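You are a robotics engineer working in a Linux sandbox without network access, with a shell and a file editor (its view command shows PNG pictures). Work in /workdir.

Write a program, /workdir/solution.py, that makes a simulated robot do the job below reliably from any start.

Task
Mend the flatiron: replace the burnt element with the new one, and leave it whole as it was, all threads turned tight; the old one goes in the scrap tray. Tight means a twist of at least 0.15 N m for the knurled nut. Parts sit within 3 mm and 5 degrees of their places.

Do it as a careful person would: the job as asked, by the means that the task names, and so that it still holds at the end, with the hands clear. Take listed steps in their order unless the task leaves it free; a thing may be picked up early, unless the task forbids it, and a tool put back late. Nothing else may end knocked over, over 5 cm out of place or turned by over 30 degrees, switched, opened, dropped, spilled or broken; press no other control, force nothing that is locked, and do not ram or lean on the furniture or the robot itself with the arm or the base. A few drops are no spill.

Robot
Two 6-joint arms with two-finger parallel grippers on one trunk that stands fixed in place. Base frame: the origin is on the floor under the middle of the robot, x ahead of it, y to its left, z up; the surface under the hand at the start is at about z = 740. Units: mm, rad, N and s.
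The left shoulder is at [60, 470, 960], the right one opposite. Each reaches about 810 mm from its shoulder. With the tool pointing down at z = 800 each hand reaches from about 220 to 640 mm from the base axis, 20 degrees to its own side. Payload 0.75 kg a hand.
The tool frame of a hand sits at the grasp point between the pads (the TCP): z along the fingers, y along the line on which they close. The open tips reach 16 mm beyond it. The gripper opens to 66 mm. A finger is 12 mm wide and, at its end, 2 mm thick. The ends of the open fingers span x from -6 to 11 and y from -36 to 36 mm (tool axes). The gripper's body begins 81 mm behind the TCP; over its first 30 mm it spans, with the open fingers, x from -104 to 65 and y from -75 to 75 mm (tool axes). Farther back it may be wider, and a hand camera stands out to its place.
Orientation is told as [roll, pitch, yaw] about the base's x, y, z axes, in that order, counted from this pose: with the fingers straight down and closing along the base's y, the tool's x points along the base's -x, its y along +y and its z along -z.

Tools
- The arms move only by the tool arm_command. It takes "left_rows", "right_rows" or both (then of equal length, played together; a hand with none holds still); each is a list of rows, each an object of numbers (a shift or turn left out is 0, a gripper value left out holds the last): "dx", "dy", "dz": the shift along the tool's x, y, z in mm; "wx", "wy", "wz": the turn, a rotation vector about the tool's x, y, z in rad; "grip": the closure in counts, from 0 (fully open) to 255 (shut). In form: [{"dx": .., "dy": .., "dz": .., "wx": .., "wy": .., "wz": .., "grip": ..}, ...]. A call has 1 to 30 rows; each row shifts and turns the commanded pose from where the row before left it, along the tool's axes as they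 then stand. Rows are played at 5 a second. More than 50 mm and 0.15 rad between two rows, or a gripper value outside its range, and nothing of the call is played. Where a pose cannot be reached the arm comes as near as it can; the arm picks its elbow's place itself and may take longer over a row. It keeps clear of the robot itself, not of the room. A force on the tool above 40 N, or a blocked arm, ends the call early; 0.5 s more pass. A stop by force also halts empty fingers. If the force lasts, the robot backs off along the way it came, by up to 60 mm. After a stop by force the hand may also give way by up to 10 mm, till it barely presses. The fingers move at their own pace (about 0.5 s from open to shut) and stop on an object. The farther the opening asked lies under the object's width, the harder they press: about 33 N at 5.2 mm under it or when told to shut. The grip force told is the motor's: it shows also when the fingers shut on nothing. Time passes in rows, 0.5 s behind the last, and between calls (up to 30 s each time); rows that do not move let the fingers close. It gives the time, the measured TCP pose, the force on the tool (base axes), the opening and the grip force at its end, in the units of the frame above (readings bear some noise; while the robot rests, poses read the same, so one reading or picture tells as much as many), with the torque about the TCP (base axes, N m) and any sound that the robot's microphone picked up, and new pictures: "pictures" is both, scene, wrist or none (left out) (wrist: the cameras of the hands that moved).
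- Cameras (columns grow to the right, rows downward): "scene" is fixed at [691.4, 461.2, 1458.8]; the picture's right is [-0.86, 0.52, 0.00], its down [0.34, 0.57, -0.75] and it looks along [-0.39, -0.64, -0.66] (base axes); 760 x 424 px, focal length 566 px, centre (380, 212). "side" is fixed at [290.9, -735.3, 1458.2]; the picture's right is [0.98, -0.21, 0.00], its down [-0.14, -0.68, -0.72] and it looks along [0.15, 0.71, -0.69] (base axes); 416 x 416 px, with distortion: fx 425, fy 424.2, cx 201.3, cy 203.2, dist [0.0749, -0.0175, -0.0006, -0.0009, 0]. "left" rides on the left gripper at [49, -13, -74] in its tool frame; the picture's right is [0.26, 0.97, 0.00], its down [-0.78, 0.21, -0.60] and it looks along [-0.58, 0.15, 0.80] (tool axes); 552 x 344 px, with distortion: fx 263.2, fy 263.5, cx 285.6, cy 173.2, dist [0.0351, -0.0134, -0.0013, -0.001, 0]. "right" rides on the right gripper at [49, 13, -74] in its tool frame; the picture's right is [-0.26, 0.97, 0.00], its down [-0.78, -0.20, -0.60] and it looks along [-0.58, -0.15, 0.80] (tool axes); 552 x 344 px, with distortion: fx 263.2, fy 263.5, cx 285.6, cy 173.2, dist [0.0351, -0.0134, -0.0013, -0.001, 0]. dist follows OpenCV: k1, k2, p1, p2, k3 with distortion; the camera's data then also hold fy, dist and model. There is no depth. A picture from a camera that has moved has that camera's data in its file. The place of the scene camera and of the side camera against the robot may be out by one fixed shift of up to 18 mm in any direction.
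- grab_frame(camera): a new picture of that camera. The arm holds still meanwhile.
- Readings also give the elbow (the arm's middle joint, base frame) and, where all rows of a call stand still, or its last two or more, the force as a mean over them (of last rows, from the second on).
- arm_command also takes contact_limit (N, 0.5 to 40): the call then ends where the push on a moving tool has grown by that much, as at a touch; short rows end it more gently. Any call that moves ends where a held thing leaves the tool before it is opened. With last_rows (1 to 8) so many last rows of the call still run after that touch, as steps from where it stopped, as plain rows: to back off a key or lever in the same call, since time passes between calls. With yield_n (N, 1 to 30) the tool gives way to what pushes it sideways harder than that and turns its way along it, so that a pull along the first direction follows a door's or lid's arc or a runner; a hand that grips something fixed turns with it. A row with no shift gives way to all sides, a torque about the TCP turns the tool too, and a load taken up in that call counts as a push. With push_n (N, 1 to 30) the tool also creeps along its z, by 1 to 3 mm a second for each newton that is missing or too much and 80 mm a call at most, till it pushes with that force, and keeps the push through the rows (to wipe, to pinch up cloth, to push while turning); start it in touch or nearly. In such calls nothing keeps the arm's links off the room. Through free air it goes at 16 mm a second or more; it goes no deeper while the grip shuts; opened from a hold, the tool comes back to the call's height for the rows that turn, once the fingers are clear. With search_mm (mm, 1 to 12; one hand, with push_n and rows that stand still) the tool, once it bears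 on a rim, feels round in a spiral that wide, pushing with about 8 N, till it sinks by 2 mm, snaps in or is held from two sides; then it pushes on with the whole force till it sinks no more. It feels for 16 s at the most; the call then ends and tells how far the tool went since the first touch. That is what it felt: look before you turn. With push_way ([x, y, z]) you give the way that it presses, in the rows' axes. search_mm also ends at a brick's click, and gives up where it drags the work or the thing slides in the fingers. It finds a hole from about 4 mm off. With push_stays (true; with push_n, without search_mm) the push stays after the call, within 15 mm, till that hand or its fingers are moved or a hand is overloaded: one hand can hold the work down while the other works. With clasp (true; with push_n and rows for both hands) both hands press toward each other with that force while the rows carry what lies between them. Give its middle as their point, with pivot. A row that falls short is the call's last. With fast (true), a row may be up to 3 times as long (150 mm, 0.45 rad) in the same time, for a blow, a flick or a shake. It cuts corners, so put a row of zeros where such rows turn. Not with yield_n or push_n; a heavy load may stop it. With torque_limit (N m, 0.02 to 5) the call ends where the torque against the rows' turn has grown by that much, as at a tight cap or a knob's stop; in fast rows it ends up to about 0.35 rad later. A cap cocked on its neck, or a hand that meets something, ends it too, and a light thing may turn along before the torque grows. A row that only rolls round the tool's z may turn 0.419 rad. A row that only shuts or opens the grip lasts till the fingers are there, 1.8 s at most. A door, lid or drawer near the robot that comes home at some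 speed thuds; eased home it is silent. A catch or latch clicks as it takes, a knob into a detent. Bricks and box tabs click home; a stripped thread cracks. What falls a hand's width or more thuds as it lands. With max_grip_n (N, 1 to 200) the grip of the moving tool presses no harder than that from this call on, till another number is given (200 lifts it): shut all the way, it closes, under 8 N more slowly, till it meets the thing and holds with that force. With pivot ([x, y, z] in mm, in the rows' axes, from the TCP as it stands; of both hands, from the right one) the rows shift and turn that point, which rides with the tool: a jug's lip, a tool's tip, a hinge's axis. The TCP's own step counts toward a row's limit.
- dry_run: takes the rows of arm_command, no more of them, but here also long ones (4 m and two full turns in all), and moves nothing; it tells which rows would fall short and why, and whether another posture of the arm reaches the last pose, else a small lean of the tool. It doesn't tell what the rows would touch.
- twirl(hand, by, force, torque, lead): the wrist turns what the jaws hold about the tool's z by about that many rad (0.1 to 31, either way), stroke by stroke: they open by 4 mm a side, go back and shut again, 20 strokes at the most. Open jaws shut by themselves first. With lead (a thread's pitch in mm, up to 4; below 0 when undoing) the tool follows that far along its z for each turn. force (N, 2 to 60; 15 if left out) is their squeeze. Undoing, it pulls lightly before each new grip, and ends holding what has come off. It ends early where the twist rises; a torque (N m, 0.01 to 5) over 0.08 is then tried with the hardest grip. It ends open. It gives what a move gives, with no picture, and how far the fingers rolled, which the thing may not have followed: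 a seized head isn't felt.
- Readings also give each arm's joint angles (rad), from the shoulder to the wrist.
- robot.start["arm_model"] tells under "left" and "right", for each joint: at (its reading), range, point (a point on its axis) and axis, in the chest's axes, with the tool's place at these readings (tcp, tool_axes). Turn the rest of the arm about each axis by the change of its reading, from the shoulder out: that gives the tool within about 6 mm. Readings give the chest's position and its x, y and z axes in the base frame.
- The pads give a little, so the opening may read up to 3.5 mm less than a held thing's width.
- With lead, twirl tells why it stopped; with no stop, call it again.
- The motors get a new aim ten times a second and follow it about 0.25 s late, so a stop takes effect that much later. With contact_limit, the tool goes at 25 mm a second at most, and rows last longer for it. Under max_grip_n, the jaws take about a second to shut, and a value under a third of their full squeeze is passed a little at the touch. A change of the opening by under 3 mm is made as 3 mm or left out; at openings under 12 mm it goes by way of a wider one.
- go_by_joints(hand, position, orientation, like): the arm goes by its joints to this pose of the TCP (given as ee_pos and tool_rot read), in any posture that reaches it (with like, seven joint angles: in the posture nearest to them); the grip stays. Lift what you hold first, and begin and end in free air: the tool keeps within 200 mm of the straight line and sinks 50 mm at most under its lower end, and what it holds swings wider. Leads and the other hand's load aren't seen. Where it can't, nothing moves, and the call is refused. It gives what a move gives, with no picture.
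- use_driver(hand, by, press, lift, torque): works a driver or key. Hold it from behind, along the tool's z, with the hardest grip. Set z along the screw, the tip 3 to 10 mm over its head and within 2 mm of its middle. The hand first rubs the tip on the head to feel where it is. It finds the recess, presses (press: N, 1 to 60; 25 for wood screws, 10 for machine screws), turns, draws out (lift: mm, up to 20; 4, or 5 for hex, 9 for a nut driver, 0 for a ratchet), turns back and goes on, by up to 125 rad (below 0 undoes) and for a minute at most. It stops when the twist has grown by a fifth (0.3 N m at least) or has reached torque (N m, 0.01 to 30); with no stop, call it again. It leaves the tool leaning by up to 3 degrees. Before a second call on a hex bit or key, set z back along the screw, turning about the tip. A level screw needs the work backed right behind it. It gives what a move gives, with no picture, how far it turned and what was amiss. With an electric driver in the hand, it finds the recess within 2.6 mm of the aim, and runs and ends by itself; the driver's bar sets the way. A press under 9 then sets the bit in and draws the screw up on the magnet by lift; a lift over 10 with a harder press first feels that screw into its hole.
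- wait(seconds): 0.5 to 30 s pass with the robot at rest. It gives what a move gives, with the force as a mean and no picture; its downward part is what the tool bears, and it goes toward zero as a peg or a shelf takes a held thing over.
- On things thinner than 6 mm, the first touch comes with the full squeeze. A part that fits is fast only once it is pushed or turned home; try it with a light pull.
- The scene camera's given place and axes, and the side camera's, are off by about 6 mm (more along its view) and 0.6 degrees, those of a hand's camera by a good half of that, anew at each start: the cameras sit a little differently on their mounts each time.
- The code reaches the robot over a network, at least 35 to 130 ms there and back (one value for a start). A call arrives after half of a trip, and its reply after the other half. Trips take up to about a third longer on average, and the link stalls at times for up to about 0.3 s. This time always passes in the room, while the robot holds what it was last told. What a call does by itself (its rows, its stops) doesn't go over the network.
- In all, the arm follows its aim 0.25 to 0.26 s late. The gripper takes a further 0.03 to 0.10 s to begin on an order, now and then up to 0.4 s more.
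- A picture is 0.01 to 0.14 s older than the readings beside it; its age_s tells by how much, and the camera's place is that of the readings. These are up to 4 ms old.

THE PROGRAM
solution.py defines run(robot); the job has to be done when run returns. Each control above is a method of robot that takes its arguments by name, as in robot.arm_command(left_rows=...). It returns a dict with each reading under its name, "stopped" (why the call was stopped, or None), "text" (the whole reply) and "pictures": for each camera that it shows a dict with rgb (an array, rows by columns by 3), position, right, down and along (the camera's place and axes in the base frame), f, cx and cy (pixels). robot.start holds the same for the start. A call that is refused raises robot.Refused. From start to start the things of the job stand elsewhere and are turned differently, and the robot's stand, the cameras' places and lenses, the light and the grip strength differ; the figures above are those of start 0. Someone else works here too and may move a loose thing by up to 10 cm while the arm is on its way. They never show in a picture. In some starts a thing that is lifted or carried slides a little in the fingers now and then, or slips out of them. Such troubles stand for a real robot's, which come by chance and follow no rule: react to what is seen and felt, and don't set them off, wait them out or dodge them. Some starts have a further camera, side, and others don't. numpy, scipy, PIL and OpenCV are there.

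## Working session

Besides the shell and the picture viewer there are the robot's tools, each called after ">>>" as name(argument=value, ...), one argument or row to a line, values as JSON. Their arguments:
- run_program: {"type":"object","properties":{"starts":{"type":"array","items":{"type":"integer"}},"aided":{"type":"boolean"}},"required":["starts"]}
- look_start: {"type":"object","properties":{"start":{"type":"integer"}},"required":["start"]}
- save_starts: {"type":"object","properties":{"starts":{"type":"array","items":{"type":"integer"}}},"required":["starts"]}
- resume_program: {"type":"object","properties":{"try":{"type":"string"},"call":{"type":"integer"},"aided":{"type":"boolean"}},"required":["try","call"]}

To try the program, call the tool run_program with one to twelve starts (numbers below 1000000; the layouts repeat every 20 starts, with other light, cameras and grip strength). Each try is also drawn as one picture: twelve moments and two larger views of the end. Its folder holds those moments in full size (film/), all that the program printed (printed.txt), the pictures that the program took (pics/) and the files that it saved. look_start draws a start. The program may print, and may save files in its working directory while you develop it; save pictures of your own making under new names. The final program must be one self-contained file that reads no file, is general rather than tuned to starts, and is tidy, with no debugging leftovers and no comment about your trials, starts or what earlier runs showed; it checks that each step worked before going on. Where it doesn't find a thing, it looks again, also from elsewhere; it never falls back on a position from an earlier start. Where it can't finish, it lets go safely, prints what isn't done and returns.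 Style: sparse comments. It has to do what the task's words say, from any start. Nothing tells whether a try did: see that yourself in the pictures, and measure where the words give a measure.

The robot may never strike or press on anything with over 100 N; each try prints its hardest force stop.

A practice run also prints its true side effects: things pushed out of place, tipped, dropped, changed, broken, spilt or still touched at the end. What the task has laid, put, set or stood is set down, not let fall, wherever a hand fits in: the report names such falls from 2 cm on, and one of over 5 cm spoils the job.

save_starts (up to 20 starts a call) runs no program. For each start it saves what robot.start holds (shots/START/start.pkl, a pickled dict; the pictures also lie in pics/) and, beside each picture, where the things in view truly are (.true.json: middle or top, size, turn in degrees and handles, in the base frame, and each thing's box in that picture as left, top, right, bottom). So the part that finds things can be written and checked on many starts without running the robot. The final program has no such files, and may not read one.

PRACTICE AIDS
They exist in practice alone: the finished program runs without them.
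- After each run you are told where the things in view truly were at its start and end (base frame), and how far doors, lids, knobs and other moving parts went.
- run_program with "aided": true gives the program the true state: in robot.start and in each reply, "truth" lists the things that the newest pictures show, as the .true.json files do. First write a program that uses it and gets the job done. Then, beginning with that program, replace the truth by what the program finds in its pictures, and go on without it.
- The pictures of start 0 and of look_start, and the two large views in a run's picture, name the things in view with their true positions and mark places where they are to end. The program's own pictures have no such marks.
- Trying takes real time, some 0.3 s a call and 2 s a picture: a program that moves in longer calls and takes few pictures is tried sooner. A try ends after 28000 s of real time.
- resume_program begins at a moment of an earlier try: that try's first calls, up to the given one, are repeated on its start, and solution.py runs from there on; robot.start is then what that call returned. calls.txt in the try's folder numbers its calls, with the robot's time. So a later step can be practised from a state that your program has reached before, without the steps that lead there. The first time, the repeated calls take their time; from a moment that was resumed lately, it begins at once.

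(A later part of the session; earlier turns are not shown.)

```bash
cd /workdir && cat dev/f_job.py
```

```text
# ---------------------------------------------------------------- the job

HELD, STANDING = spread(3, 2, 3, 2), spread(3, 0.7, 0.1, 1.5)
WIDE = (16, 12, 8, 6, 4, 3, 2, 2, 1.5, 1.5)
# Offsets that are tried in turn where a part will not go over the studs.
PROBES = ((0, 0), (0, 0), (1.3, 0), (-1.3, 0), (0, 1.3), (0, -1.3), (1.3, 1.3), (-1.3, -1.3), (1.3, -1.3), (-1.3, 1.3))
# Ways in which a part may have slid between the pads: along them, out of them, and turned.
SLIDES = ((0, 0, 0), (4, 0, 0), (-4, 0, 0), (0, 4, 0), (0, 0, 0.08), (0, 0, -0.08), (0, 0, 0.2), (0, 0, -0.2))
STROKE, THREAD = 1.2, 6.0
# Room on the board for the nuts, and two ways to lay out the cover and the plate.
POCKETS = [(150, -2), (-115, 0), (110, 8)]
LANES = [([(-198, 74)], [(45, 74)]), ([(30, 74)], [(-208, 74)])]


def grasp(grip, heading, pitch=0.0, roll=0.0):
    """The pose of the hand in the frame of the part."""
    return hand_pose(grip.point, heading, pitch, roll) @ inv(frame(grip.pad))


def backed(T, distance):
    return T @ frame((0, 0, -distance))


class Job(Bench):
    def __init__(self, robot):
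        super().__init__(robot)
        self.seats = {self.old: frame(10 * UP), self.new: frame(10 * UP), self.plate: frame(12 * UP),
                      self.cover: frame(10 * UP), **{nut: frame((x, 0, 42)) for nut, x in zip(self.nuts, STUDS)}}
        self.fitted = set(self.seats) - {self.new}

    # -------- knowing where things are

    def restack(self, measured):
        """Carries a measurement of one part of the iron over to the others."""
        if measured in self.fitted and measured not in self.nuts:
            T = measured.pose @ inv(self.seats[measured])
            self.sole.pose = flat(*T[:3, 3], yaw_of(T))
        for part in self.fitted - {measured}:
            part.pose = self.sole.pose @ self.seats[part]

    def offset(self, thing):
        """How far its holes lie beside the studs, and how high above its seat."""
        holes = [(0, 0, 0)] if thing in self.nuts else [(x, 0, 0) for x in STUDS]
        miss = apply(inv(self.sole.pose @ self.seats[thing]) @ thing.pose, holes) - holes
        return np.linalg.norm(miss[:, :2], axis=1).max(), miss[:, 2].max()

    def locate(self, thing, arm):
        """Looks at a thing from two sides, and all round if it is not near its place."""
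        small = thing in self.nuts
        yaws = [yaw_of(self.sole.pose)] if small else EVERY_WAY
        centre, foot = (self.sole.pose[:3, 3], None) if thing.pose is None else (thing.pose[:3, 3], thing.pose[2, 3])
        point, views = np.r_[centre[:2], self.floor + 25], []
        if foot is not None:
            views = self.look(arm, point, 170 if small else 220, arm.bearing(point) + arm.outward * np.r_[0.6, -0.6])
        if not (views and self.search(thing, views, centre, 110, [foot], yaws)):
            for hand in (arm, self.other(arm)):
                views += self.look(hand, point, 300, hand.bearing(point) + np.r_[-0.7, 0, 0.7])
            feet = self.floor + np.r_[0, 10, 22, -11, 45]
            if not self.search(thing, views, centre, 200 if small else 320, feet, yaws, spread(5, 8, 8, 4)):
                raise Trouble(f"the {thing.name} was not found")
        if thing in self.seats:
            side, height = self.offset(thing)
            (self.fitted.add if side < 7 and height < 10 else self.fitted.discard)(thing)
            self.restack(thing)

    def refit(self, views, free, loose=STEADY, starts=None):
        """Follows small changes; the first of the things must show well, else all is left as it was."""
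        first, results = next(iter(free)), []
        before = {thing: thing.pose for thing in free}
        tries = [(T, WIDE[3:]) for T in starts or [first.pose]] + [(first.pose, WIDE)]
        for k, (start, reaches) in enumerate(tries):
            for thing, pose in {**before, first: start}.items():
                thing.pose = pose
            for view in views:
                view.nudge = np.zeros(6)
            adjust(views, free, self.scene, reaches, loose=loose)
            results.append((first.score * (first.seen > 12) - 0.03 * (k > 0), {thing: thing.pose for thing in free}))
        first.score, poses = max(results, key=lambda result: result[0])
        for thing, pose in (poses if first.score > 0.45 else before).items():
            thing.pose = pose
        return first.score > 0.45

    def feel(self, arm):
        if abs(arm.width - arm.load.shape.grip.width) > 3:
            raise Slip(f"the {arm.load.name} is not properly between the fingers")

    def inspect(self, arm, watchers=()):
        """Measures how the load sits in the hand; with the other hand's views, against the sole too."""
        self.feel(arm)
        thing, views = arm.load, [self.snap(arm), *watchers]
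        x, y, z = apply(arm.hold, thing.shape.grip.point)
        starts = [arm.pose @ frame((x + dx, 0, z + dz), rot((0, turn, 0))) @ frame((-x, -y, -z)) @ arm.hold
                  for dx, dz, turn in SLIDES]
        room = spread(1.5, 0.7, 1, 0.01) if thing in self.nuts else HELD
        free = {thing: room, self.sole: STANDING} if watchers else {thing: room}
        if not self.refit(views, free, [STEADY] + [3] * len(watchers), starts):
            raise Slip(f"the {thing.name} has shifted in the hand")
        arm.hold = inv(arm.pose) @ thing.pose
        self.restack(self.sole)

    # -------- choosing arms, grasps and places

    def suits(self, arm, hand, thing):
        if not (arm.reaches(hand) and arm.reaches(raised(hand, 55), arm.STRETCHED + 0.04)):
            return False
        pts = hand_points(thing.shape.grip.opening)
        return self.sunk(np.r_[apply(hand, pts), apply(backed(hand, 25), pts)], 3, thing) < 0

    @staticmethod
    def strain(arm, thing, heading):
        """A small cost for reaching far and for turning the wrist far."""
        place = thing.pose[:3, 3]
        turn = wrap(yaw_of(thing.pose) + heading - arm.bearing(place))
        return 1e-4 * np.linalg.norm(place - arm.shoulder) + 0.01 * turn ** 2

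    def plan(self, thing, goals):
        """The least lean with which an arm can bring the thing to one of the goals; that arm, grasp and goal."""
        grip = thing.shape.grip
        ways = [(math.hypot(pitch, roll) + 0.1 * abs(math.sin(heading)) + self.strain(arm, thing, heading),
                 arm, heading, pitch, roll) for arm in self.arms
                for heading in grip.headings for pitch in np.arange(0, 0.85, 0.07) for roll in grip.rolls]
        for lean, arm, *way in sorted(ways, key=lambda way: way[0]):
            G = grasp(grip, *way)
            if self.suits(arm, thing.pose @ G, thing):
                for goal in goals:
                    if self.suits(arm, goal @ G, thing):
                        return lean, arm, G, goal
        return math.inf, None, None, None

    def free_spots(self, thing, wishes, holder=None):
        """The free places on the board that lie nearest to the wished ones (x, y on the board)."""
        shifts = sorted(((x, y) for x in range(-480, 481, 10) for y in range(-220, 221, 10)), key=np.linalg.norm)
        pts, spots = thing.shape.footprint + UP, []
        for x, y in (np.array(shifts)[:, None] + wishes).reshape(-1, 2):
            T = self.board.pose @ frame((x, y, 0))
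            if ((np.abs(pts[:, :2] + (x, y)) < (305, 137)).all() and self.sunk(apply(T, pts), 10, thing) < 0
                    and (holder is None or self.suits(holder, T @ inv(holder.hold), thing))):
                spots.append(T)
                if len(spots) == 3:
                    break
        return spots

    def share_lane(self):
        """Places for the cover and the plate beside the iron, shared out so that the hands lean least."""
        def lean(lane):
            trial = copy.deepcopy(self, {id(self.arms): self.arms, id(self.robot): self.robot})
            worst = 0
            for thing, wish in zip((trial.cover, trial.plate), lane):
                cost, _, _, thing.pose = trial.plan(thing, trial.free_spots(thing, wish))
                worst = max(worst, cost)
            return worst
        return min(LANES, key=lean)

    # -------- handling

    def approach(self, arm, thing, G):
        """Brings the open fingers round the thing, and checks on the way that it is still there."""
        self.make_way(arm)
        self.travel(arm, backed(thing.pose @ G, 45))
        arm.grip(thing.shape.grip.opening)
        if not self.refit([self.snap(arm)], {thing: spread(2, 0.3, 0.1, 0.7)}):
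            raise Slip(f"the {thing.name} has moved")
        self.restack(thing)
        arm.settle(backed(thing.pose @ G, 26), 1.0, 3.0, 3)
        arm.move(backed(thing.pose @ G, 6), 8)
        arm.settle(thing.pose @ G, 1.2, 1.3, 3)

    def clasp(self, arm, thing):
        arm.grip(0)
        hold = inv(arm.pose) @ thing.pose
        arm.load, arm.hold = thing, shifted(hold, (0, -apply(hold, thing.shape.grip.point)[1], 0))
        self.feel(arm)

    def lift(self, arm):
        thing = arm.load
        top = self.sole.pose[2, 3] + STUD_TOP + 12 if thing in self.fitted else thing.pose[2, 3] + 25
        self.fitted.discard(thing)
        arm.move(raised(arm.pose, top - thing.pose[2, 3]), 8)
        self.inspect(arm)

    def release(self, arm):
        thing, arm.load = arm.load, None
        arm.grip(thing.shape.grip.opening if thing else 40)
        arm.move(arm.eased(backed(arm.pose, 45)), 12)

    def set_down(self, arm, goal):
        thing = arm.load
        self.travel(arm, arm.eased(raised(goal, 30) @ inv(arm.hold)))
        self.inspect(arm)
        if thing is self.old and not self.refit([self.snap(arm)], {self.tray: spread(3, 0.3, 0.1, 1)}):
            self.locate(self.tray, self.other(arm))
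        arm.settle(raised(goal, 8) @ inv(arm.hold), 1.5, 2.5, 3)
        self.feel(arm)
        arm.move(raised(goal, -3) @ inv(arm.hold), 4, free=False)
        self.release(arm)
        thing.pose = goal

    def watch(self, arm):
        """Pictures from two sides by the other hand, from as near to the studs as the hands allow."""
        eye, views = self.other(arm), []
        held = spatial.cKDTree(np.concatenate([apply(raised(arm.pose, dz), hand_points(30)) for dz in (20, -20, -55)]))
        middle = apply(self.sole.pose, (10, 0, 40))
        point = middle + unit(level(eye.shoulder - middle, 0)) * 20
        for side in (0.55, -0.55):
            poses = (eye.eased(self.viewpoint(eye, point, distance, eye.bearing(point) + side * eye.outward, 0.4))
                     for distance in range(190, 400, 10))
            for pose in poses:
                pts = apply(pose, hand_points(66))
                if held.query(pts)[0].min() > 50 and self.sunk(pts, 20) < -20 and eye.reaches(pose):
                    eye.move(pose) if eye.pose[2, 3] < self.floor + 200 else self.travel(eye, pose)
                    if eye.width < 60:
                        eye.grip(66)
                    views.append(self.snap(eye))
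                    break
        if not views:
            raise Trouble("the iron cannot be watched")
        return views

    def thread(self, arm, goal, marks, depth):
        """Lines the marks of the load up over their places at the goal pose, then goes straight down."""
        arm.settle(goal @ inv(arm.hold), 1.2, 2.2, 3)
        arm.trim(goal @ inv(arm.hold), apply(arm.hold, marks))
        arm.move(raised(arm.pose, goal[2, 3] - arm.load.pose[2, 3] - depth), 2, free=False)

    def seat(self, arm, goal):
        """Lowers a part over both studs, watched by the other hand."""
        thing, eye = arm.load, self.other(arm)
        foot, sleeve = self.seats[thing][2, 3], 8 * (thing is self.cover)
        place = lambda z, probe=(0, 0): self.sole.pose @ frame((*probe, z))
        self.travel(arm, place(STUD_TOP + 12) @ inv(arm.hold))
        for probe in PROBES:
            self.inspect(arm, self.watch(arm))
            self.thread(arm, place(STUD_TOP - sleeve + 5, probe), [(x, 0, sleeve) for x in STUDS], 20)
            self.inspect(arm, [self.snap(eye)])
            side, height = self.offset(thing)
            if side < 2.5 and foot + height < STUD_TOP - sleeve - 7:
                break
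            arm.move(raised(arm.pose, place(STUD_TOP + 10)[2, 3] - thing.pose[2, 3]), 5)
        else:
            raise Trouble(f"the {thing.name} will not go over the studs")
        arm.move(place(foot - 3) @ inv(arm.hold), 5, free=False)
        self.release(arm)
        thing.pose = place(foot)
        views = [self.snap(arm), self.snap(eye)]
        seen = self.refit(views, {thing: spread(2, 4, 2, 1), self.sole: STANDING}, (STEADY, 3))
        side, height = self.offset(thing)
        if not seen or side > 2.5 or height > 3:
            raise Slip(f"the {thing.name} does not lie on its seat")
        self.fitted.add(thing)
        self.restack(self.sole)

    def put_on(self, arm, goal):
        """Sets a nut over the tip of its stud."""
        nut, seat = arm.load, inv(self.sole.pose) @ goal
        place = lambda z, probe=(0, 0): self.sole.pose @ shifted(seat, (*probe, z - seat[2, 3]))
        for probe in PROBES:
            self.travel(arm, place(STUD_TOP + 30) @ inv(arm.hold))
            self.inspect(arm)
            if not self.refit([self.snap(arm)], {self.cover: STANDING}):
                raise Slip("the iron has moved")
            self.restack(self.cover)
            arm.move(place(STUD_TOP + 12, probe) @ inv(arm.hold), 6)
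            self.thread(arm, place(STUD_TOP + 5, probe), [(0, 0, 0)], 14)
            if self.offset(nut)[1] < THREAD + 3:
                self.release(arm)
                self.fitted.add(nut)
                return
        raise Trouble(f"the {nut.name} will not go over its stud")

    def recover(self):
        """Puts down what a hand still holds and draws the hands back."""
        for arm in self.arms:
            thing = arm.load
            if thing and abs(arm.width - thing.shape.grip.width) < 3:
                spots = self.free_spots(thing, [(inv(self.board.pose) @ thing.pose)[:2, 3]])
                self.travel(arm, arm.eased(raised(spots[0], 20) @ inv(arm.hold)))
                arm.move(arm.eased(raised(spots[0], -3) @ inv(arm.hold)), 4, free=False)
            if thing or arm.pose[2, 3] < self.floor + CRUISE - 10:
                self.release(arm)

    def transfer(self, thing, goals, put):
        """Takes a thing from wherever it is to one of goals(), and begins again after a slip."""
        for _ in range(6):
            try:
                nearest = min(self.arms, key=lambda arm: np.linalg.norm(arm.shoulder - thing.pose[:3, 3]))
                self.locate(thing, self.plan(thing, goals())[1] or nearest)
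                _, arm, G, goal = self.plan(thing, goals())
                if arm is None:
                    raise Trouble(f"neither arm can handle the {thing.name} where it lies")
                self.approach(arm, thing, G)
                self.clasp(arm, thing)
                self.lift(arm)
                return put(arm, goal)
            except Slip as slip:
                print(f"{slip}; trying again")
                self.recover()
        raise Trouble(f"the {thing.name} could not be put in its place")

    # -------- threads

    def over_nut(self, nut):
        """Brings an upright hand round a nut on its stud, and gives the arm and its pose."""
        seat = lambda: self.sole.pose @ self.seats[nut]
        nut.pose = seat()
        ways = [(5 * pitch + self.strain(arm, nut, heading), arm, grasp(BY_KNURL, heading, pitch))
                for pitch in (0, 0.03, 0.06) for arm in self.arms for heading in LENGTHWISE]
        for _, arm, G in sorted(ways, key=lambda way: way[0]):
            if all(arm.reaches(seat() @ G @ flat(0, 0, 0, side * STROKE / 2)) for side in (-1, 1)):
                self.locate(self.cover, arm)
                self.make_way(arm)
                self.travel(arm, backed(seat() @ G, 45))
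                arm.grip(BY_KNURL.opening)
                if not self.refit([self.snap(arm)], {self.cover: STANDING}):
                    raise Slip("the iron has moved")
                self.restack(self.cover)
                arm.move(backed(seat() @ G, 22), 8)
                arm.move(backed(seat() @ G, 6), 8)
                arm.settle(seat() @ G, 0.8, 1.2, 3)
                return arm, seat() @ G
        raise Trouble(f"neither arm reaches the {nut.name}")

    def strokes(self, arm, way, count, width=17.0):
        """Turns the nut between the fingers; way is 1 to do it up and -1 to undo it."""
        rows, back = [], STROKE / 2
        for _ in range(count):
            rows += [jaws(28)] + arm.roll(-way * back) + [jaws(width)] + arm.roll(way * STROKE)
            back = STROKE
        arm.send(rows + [jaws(28)] + arm.roll(-way * STROKE / 2))
```

```bash
cd /workdir && cat dev/d_bench.py dev/devlog.py dev/e11.py dev/mk.sh
```

```text
# ---------------------------------------------------------------- the bench

SURFACE, CRUISE = 740.0, 130.0
EVERY_WAY = np.radians(np.arange(0, 360, 2.5))
CHOCKS = frame((24.5, -60, 0))  # where the board holds the iron
RESTING = spread(5, 1.5, 0.3, 4)
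# Survey of the left hand, mirrored for the right: x and y looked at, heading, pitch, roll.
SURVEY = ((440, 220, 0.5, 0.1, -0.25), (440, 100, -0.2, -0.15, 0.0), (450, 0, -0.8, 0.4, 0.0),
          (420, 60, -1.05, 0.1, 0.3), (400, -20, -1.7, 0.35, -0.2), (420, 150, -2.3, -0.1, 0.2),
          (420, 200, -1.5, 0.0, 0.0))


class Bench:
    """What is known of the things on the board, and the means to look at them and move among them."""

    def __init__(self, robot):
        self.robot = robot
        self.arms = [Arm(robot, "left"), Arm(robot, "right")]
        self.board, self.tray = Thing("board", board_shape()), Thing("scrap tray", tray_shape())
        self.sole, self.plate = Thing("sole", sole_shape()), Thing("pressure plate", plate_shape())
        self.old, self.new = Thing("burnt element", element_shape(False)), Thing("new element", element_shape(True))
        self.cover = Thing("cover", cover_shape())
        self.nuts = [Thing(name, nut_shape()) for name in ("front nut", "rear nut")]

    @property
    def scene(self):
        things = [self.tray, self.sole, self.old, self.new, self.plate, self.cover, *self.nuts]
        return [thing for thing in things if thing.pose is not None]

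    @property
    def floor(self):
        return SURFACE + 12 if self.board.pose is None else self.board.pose[2, 3]

    def other(self, arm):
        return self.arms[1 - self.arms.index(arm)]

    def sunk(self, pts, margin, but=None):
        """How far the deepest point lies under the top of the board or of a thing within margin of it."""
        depth = self.floor - pts[:, 2].min()
        for thing in self.scene:
            local = apply(inv(thing.pose), pts)
            for planes in thing.shape.solids if thing is not but else ():
                out = local @ planes[:, :3].T + planes[:, 3]
                over = out[:, np.abs(planes[:, 2]) < 0.9].max(1) < margin
                depth = max(depth, -out[over, planes[:, 2].argmax()].min(initial=1e3))
        return depth

    def travel(self, arm, goal):
        """Goes up, across and down, so that the hand and its load pass over everything."""
        start, pts, low = arm.pose, hand_points(arm.width), self.floor + 20
        if arm.load:
            pts = np.r_[pts, apply(arm.hold, arm.load.shape.footprint)]
        way = [between(start, goal, s) for s in np.linspace(0, 1, 25)]
        top = low + 22 + self.sunk(np.concatenate([apply(raised(T, low - T[2, 3]), pts) for T in way]), 15, arm.load)
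        if not arm.load:
            top = max(top, self.floor + CRUISE)
        up, over = (arm.eased(raised(T, top - T[2, 3])) if T[2, 3] < top - 4 else T for T in (start, goal))
        stops = [up, over, goal]
        q, p = arm.real.ik(up, arm.q), arm.real.ik(over, arm.resting)
        if q is not None and p is not None and abs(q[5] - p[5]) > 2:
            stops.insert(1, frame(between(up, over, 0.5)[:3, 3], arm.real.fk((q + p) / 2)[:3, :3]))
        for before, stop in zip([start] + stops, stops):
            if stop is not before:
                arm.move(stop, 20 if arm.load else 35)

    def make_way(self, arm):
        """Sends the other arm to its rest."""
        other = self.other(arm)
        if apart(other.pose, other.rest)[0] > 60:
            self.travel(other, other.rest)

    def snap(self, arm):
        picture = self.robot.grab_frame(camera=arm.side)["pictures"][arm.side]
        arm.tell(camera_pose(picture) @ inv(arm.told_mount))
        return View(arm, picture, self.arms)

    @staticmethod
    def viewpoint(arm, point, distance, heading, pitch=0.0, roll=0.0):
        """The pose from which the camera sees the point just over the gap between the fingers."""
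        T = hand_pose(point, heading, pitch, roll)
        return T @ frame(-arm.mount[:3, 3] - distance * unit((-0.45, 0.12 * arm.outward, 0.88)))

    def look(self, arm, point, distance, headings):
        """Pictures of a point, one for each heading from which the arm can see it."""
        views = []
        for heading in headings:
            poses = (self.viewpoint(arm, point, distance, heading, pitch) for pitch in np.arange(0, 0.9, 0.1))
            pose = next((T for T in (raised(T, max(0, self.floor + CRUISE - T[2, 3])) for T in poses)
                         if arm.reaches(T)), None)
            if pose is not None:
                self.make_way(arm)
                self.travel(arm, pose)
                if arm.width < 60:
                    arm.grip(66)
                views.append(self.snap(arm))
        return views

    def search(self, thing, views, centre, radius, feet, yaws=EVERY_WAY, room=RESTING):
        """Sets the thing to the pose near centre that suits the pictures best, if any suits them well."""
        poses = [T for foot in feet for T in candidates(views, thing.shape, foot, centre, radius, yaws)]
        others = [other for other in self.scene if other is not thing]
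        trials = [Thing(thing.name, thing.shape, T) for T in poses + [thing.pose] * (thing.pose is not None)]
        for trial in trials:
            adjust(views, {trial: room}, others, loose=STEADY)
        near = lambda a, b: a.pose is not None and np.hypot(*(a.pose - b.pose)[:2, 3]) < 15
        taken = [other for other in others if not near(thing, other) and other.shape.grip]
        trials = [trial for trial in trials if trial.seen > min(0.4 * len(thing.shape.points), 90)
                  and not any(near(trial, other) for other in taken)]
        best = max(trials, key=lambda trial: trial.score, default=None)
        if best is None or best.score < 0.5:
            return False
        thing.pose, thing.score = best.pose, best.score
        return True

    def fit_camera(self, arm, views):
        """Finds the camera's place on the hand from the fingers, which alone stay sharp in the mean picture."""
        mean = copy.copy(views[0])
        mean.tones, mean.hands = np.mean([view.tones for view in views], 0), []
        tool = arm.real.fk(mean.q)
        tips = Thing("fingertips", fingertips_shape(), tool)
        adjust([mean], {tips: spread(5, 5, 0.35, 0.35)}, reaches=(30, 25, 20, 15, 12, 10, 8, 6, 5, 4, 3, 2, 2),
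               loose=STEADY)
        if tips.score < 0.7:
            raise Trouble(f"the {arm.side} camera does not show its fingers")
        arm.expected[12:] = twist(inv(tips.pose) @ tool, np.eye(4))
        arm.calibrate(arm.expected.copy())

    def survey(self):
        """Calibrates both arms by what their cameras share, and finds everything."""
        views = []
        for arm in self.arms:
            self.make_way(arm)
            arm.grip(66)
            own, s = [], arm.outward
            for x, y, heading, pitch, roll in SURVEY:
                self.travel(arm, arm.eased(self.viewpoint(arm, (x, y * s, SURFACE), 320, heading * s, pitch, roll * s)))
                own.append(self.snap(arm))
            self.fit_camera(arm, own)
            views += own
        adjust(views, {}, reaches=(60, 40, 25, 15, 10, 6, 4, 3, 2, 1.5), marks=Marks(views), arms=self.arms)
        if not any(self.search(self.cover, views, (450, 0), 300, [SURFACE + 22 + dz], room=spread(5, 8, 1, 4))
                   for dz in (0, 14, -14)):
            raise Trouble("the iron was not found")
        middle, floor, yaw = self.cover.pose[:3, 3], self.cover.pose[2, 3] - 10, yaw_of(self.cover.pose)
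        for arm in self.arms[::-1]:
            views += self.look(arm, middle + UP * 30, 200, arm.bearing(middle) + arm.outward * np.array([0.6, -0.6]))
        self.board.pose = self.cover.pose @ inv(CHOCKS) @ frame((0, 0, -10))
        self.search(self.board, views, middle, 130, [floor], [yaw], spread(10, 3, 1, 3))
        self.search(self.new, views, middle, 350, [floor + 10], room=spread(5, 5, 1, 4))
        self.search(self.tray, views, middle, 350, [floor], EVERY_WAY[:72], spread(5, 3, 1, 4))
        flats = [thing for thing in (self.board, self.cover, self.new) if thing.pose is not None]
        for thing in flats:
            thing.pose = flat(*thing.pose[:3, 3], yaw_of(thing.pose))
        adjust(views, {thing: spread(5, 5, 0.02, 2) for thing in flats}, self.scene, (6, 4, 3, 2, 2, 1.5, 1.5, 1.5),
               Marks(views), self.arms)
        if self.board.score < 0.4:
            raise Trouble("the board was not found")
        return views


# ---- dev only
import pickle,time,os,traceback
np.set_printoptions(precision=2,suppress=True,linewidth=190)
LOGF=open('log.txt','w'); LOG=[]; T0=time.time(); CALLS=[0]; LAST=[{}]
def say(*a): print(*a,file=LOGF,flush=True)
def pose6(T): return np.r_[T[:3,3],Rotation.from_matrix(T[:3,:3]).as_euler('xyz',degrees=True)] if T is not None else None
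def truth(d,name): return [(x.get('centre'),x.get('yaw'),x.get('tilt')) for x in d.get('truth',[]) if x['name']==name]
def show(A,tag=''):
    e=A.pose[:3,3]-A.goal[:3,3]
    say(f'#{CALLS[0]} {time.time()-T0:.0f}s t={A.reply["t"]}',tag,A.side[0],'p',A.pose[:3,3].round(1),'e',e.round(1),np.degrees(rotvec(A.pose@inv(A.goal))).round(1),'F',A.force,'T',A.torque,'w',A.width,A.reply[A.side+'_grip_force'],A.reply['stopped'] or '', A.reply.get('sound') or '')
class Counted:
    def __init__(s,r): s.r=r; s.start=r.start; s.Refused=r.Refused
    def __getattr__(s,k):
        f=getattr(s.r,k)
        def g(*a,**kw): CALLS[0]+=1; LAST[0]=f(*a,**kw); return LAST[0]
        return g
_send=Arm.send
def send(self,rows,**o):
    try: _send(self,rows,**o)
    finally: show(self,f'{len(rows)}r')
Arm.send=send
_snap=Bench.snap
def snap(self,arm):
    before=arm.pose; v=_snap(self,arm); v.n=CALLS[0]; os.makedirs('v',exist_ok=True)
    pickle.dump(dict(side=arm.side,pic=dict(rgb=v.rgb,f=v.focal[0],fy=v.focal[1],cx=v.centre[0]+.5,cy=v.centre[1]+.5,dist=v.dist),hands={a.side:(a.q,a.width,a.load and a.load.name,a.hold) for a in self.arms},truth=LAST[0].get('truth'),cal={a.side:(a.errors,a.expected,a.told_mount) for a in self.arms},poses={t.name:t.pose for t in self.scene+[self.board]}),open(f'v/{v.n:04d}.pkl','wb'))
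    say(f'#{v.n} snap',arm.side,twist(arm.pose,before)[:3].round(1)); return v
Bench.snap=snap
_search=Bench.search
def search(self,thing,views,*a,**k):
    t=time.time(); old=thing.pose; ok=_search(self,thing,views,*a,**k)
    say('  search',thing.name,[v.n for v in views][-4:],ok,pose6(thing.pose),round(thing.score,2),'moved',None if old is None else twist(thing.pose,old)[:3].round(1),f'{time.time()-t:.1f}s'); return ok
Bench.search=search
def checkpoint(job,name):
    rs=[(x,x.robot) for x in [job,*job.arms]]
    for x,r in rs: x.robot=None
    st={k:v for k,v in job.__dict__.items()}
    def plain(o): return {k:(v.__dict__ if isinstance(v,Chain) else v.name if isinstance(v,Thing) else v) for k,v in o.__dict__.items() if k not in('shape','robot','reply')}
    pickle.dump(dict(calls=CALLS[0],arms=[plain(a) for a in job.arms],things={t.name:plain(t) for t in job.scene+[job.board]}),open(f'ck_{name}.pkl','wb'))
    for x,r in rs: x.robot=r
    say(f'==== checkpoint {name} at call {CALLS[0]}, {time.time()-T0:.0f}s')
def restore(cls,robot,path):
    now=robot.start; robot.start=pickle.load(open('/workdir/shots/1/start.pkl','rb')); job=cls(robot); robot.start=now
    ck=pickle.load(open(path,'rb')); CALLS[0]=ck['calls']
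    things={t.name:t for t in [job.board,job.tray,job.sole,job.old,job.new,job.plate,job.cover,*job.nuts]}
    for n,d in ck['things'].items(): things[n].__dict__.update(d)
    for a,d in zip(job.arms,ck['arms']):
        for k,v in d.items():
            if k in('chain','real'): c=copy.copy(a.chain); c.__dict__=dict(v); v=c
            if k=='load' and v: v=things[v]
            setattr(a,k,v)
        a.read(now)
    return job
def showcal(job):
    for a in job.arms: say('  cal',a.errors*([57.3]*6+([1]*3+[57.3]*3)*2))
def rel(job,t): return pose6(inv(job.sole.pose)@t.pose) if job.sole.pose is not None else pose6(t.pose)
def tr():
    return ' '.join(f"{x['name'][:9]}{x.get('centre')}{x.get('yaw')}/{x.get('tilt')}" for x in LAST[0].get('truth',[]) if x['name'] in('new element','pressure plate','iron cover','knurled nut','burnt element','sole plate')).replace('.0','').replace(', ',',')
def wrapm(name,after):
    f=getattr(Job,name)
    def g(self,*a,**k):
        t=time.time(); r=f(self,*a,**k); say('  '+name,*after(self,r,*a),f'{time.time()-t:.1f}s'); return r
    setattr(Job,name,g)
if 'Job' in globals():
    wrapm('refit',lambda J,r,views,free,*a:([v.n for v in views],r,*[f'{t.name} {t.score:.2f}/{t.seen:.0f} {pose6(t.pose) if t is J.sole else rel(J,t)}' for t in free],tr()))
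    wrapm('plan',lambda J,r,t,g:(t.name,round(r[0],2),r[1] and r[1].side,pose6(r[2]),pose6(r[3])))
    wrapm('offset',lambda J,r,t:(t.name,np.round(r,2)))
    _trim=Arm.trim
    def trim(s,goal,marks,*a):
        _trim(s,goal,marks,*a); say('  trim',(apply(s.pose,marks)-apply(goal,marks)).round(2).tolist())
    Arm.trim=trim
    for n in('approach','clasp','lift','release','set_down','watch','recover'): wrapm(n,lambda J,r,*a:())
def run(robot):
    now=robot.start; robot.start=pickle.load(open('/workdir/shots/1/start.pkl','rb')); J=Job(Counted(robot)); CALLS[0]=287
    for a in J.arms:
        e,x,m=pickle.load(open('/workdir/tmp/cal1.pkl','rb'))[a.side]; a.told_mount,a.expected=m,x; a.calibrate(e); a.read(now); a.order=a.q-a.trail.mean(0); a.aim=a.chain.fk(a.order); a.goal=a.pose
    L,R=J.arms; Y=-math.pi/2
    sync=pickle.load(open('/workdir/tmp/sync.pkl','rb')) if os.path.exists('/workdir/tmp/sync.pkl') else None
    J.board.pose=flat(420,0,752,Y); J.tray.pose=flat(420,-241,752,0); J.sole.pose=flat(359.3,-25,752,Y); J.old.pose=flat(414,-241,756,0); J.plate.pose=flat(491,-52,752,Y); J.cover.pose=flat(474,215,752,Y)
    J.nuts[0].pose=flat(300,-142,752,Y); J.nuts[1].pose=flat(297,98,752,Y); J.new.pose=flat(359,-25,813,Y); J.fitted=set()
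    L.load=J.new; L.hold=inv(L.pose)@J.new.pose
    try:
        for a in J.arms:
            try: a.send([{'dz':-3.}]*4,contact_limit=.5)
            except Slip: pass
        J.travel(R,R.rest)
        J.inspect(L)
        J.seat(L,None); checkpoint(J,'new')
        for t in (J.plate,J.cover):
            J.transfer(t,lambda:[J.sole.pose@J.seats[t]],J.seat); checkpoint(J,t.name[:5])
        for t in J.nuts:
            J.transfer(t,lambda:[J.sole.pose@J.seats[t]],J.put_on); checkpoint(J,t.name[:4])
    except Exception: say(traceback.format_exc()); print('failed')
#!/bin/sh
cd /workdir; cat dev/a_geom.py dev/b_arm.py dev/c_shapes.py dev/c_vision.py dev/d_bench.py $(ls dev/f_job.py 2>/dev/null) dev/devlog.py "$@" > solution.py; python3 -m py_compile solution.py && wc -l solution.py
```

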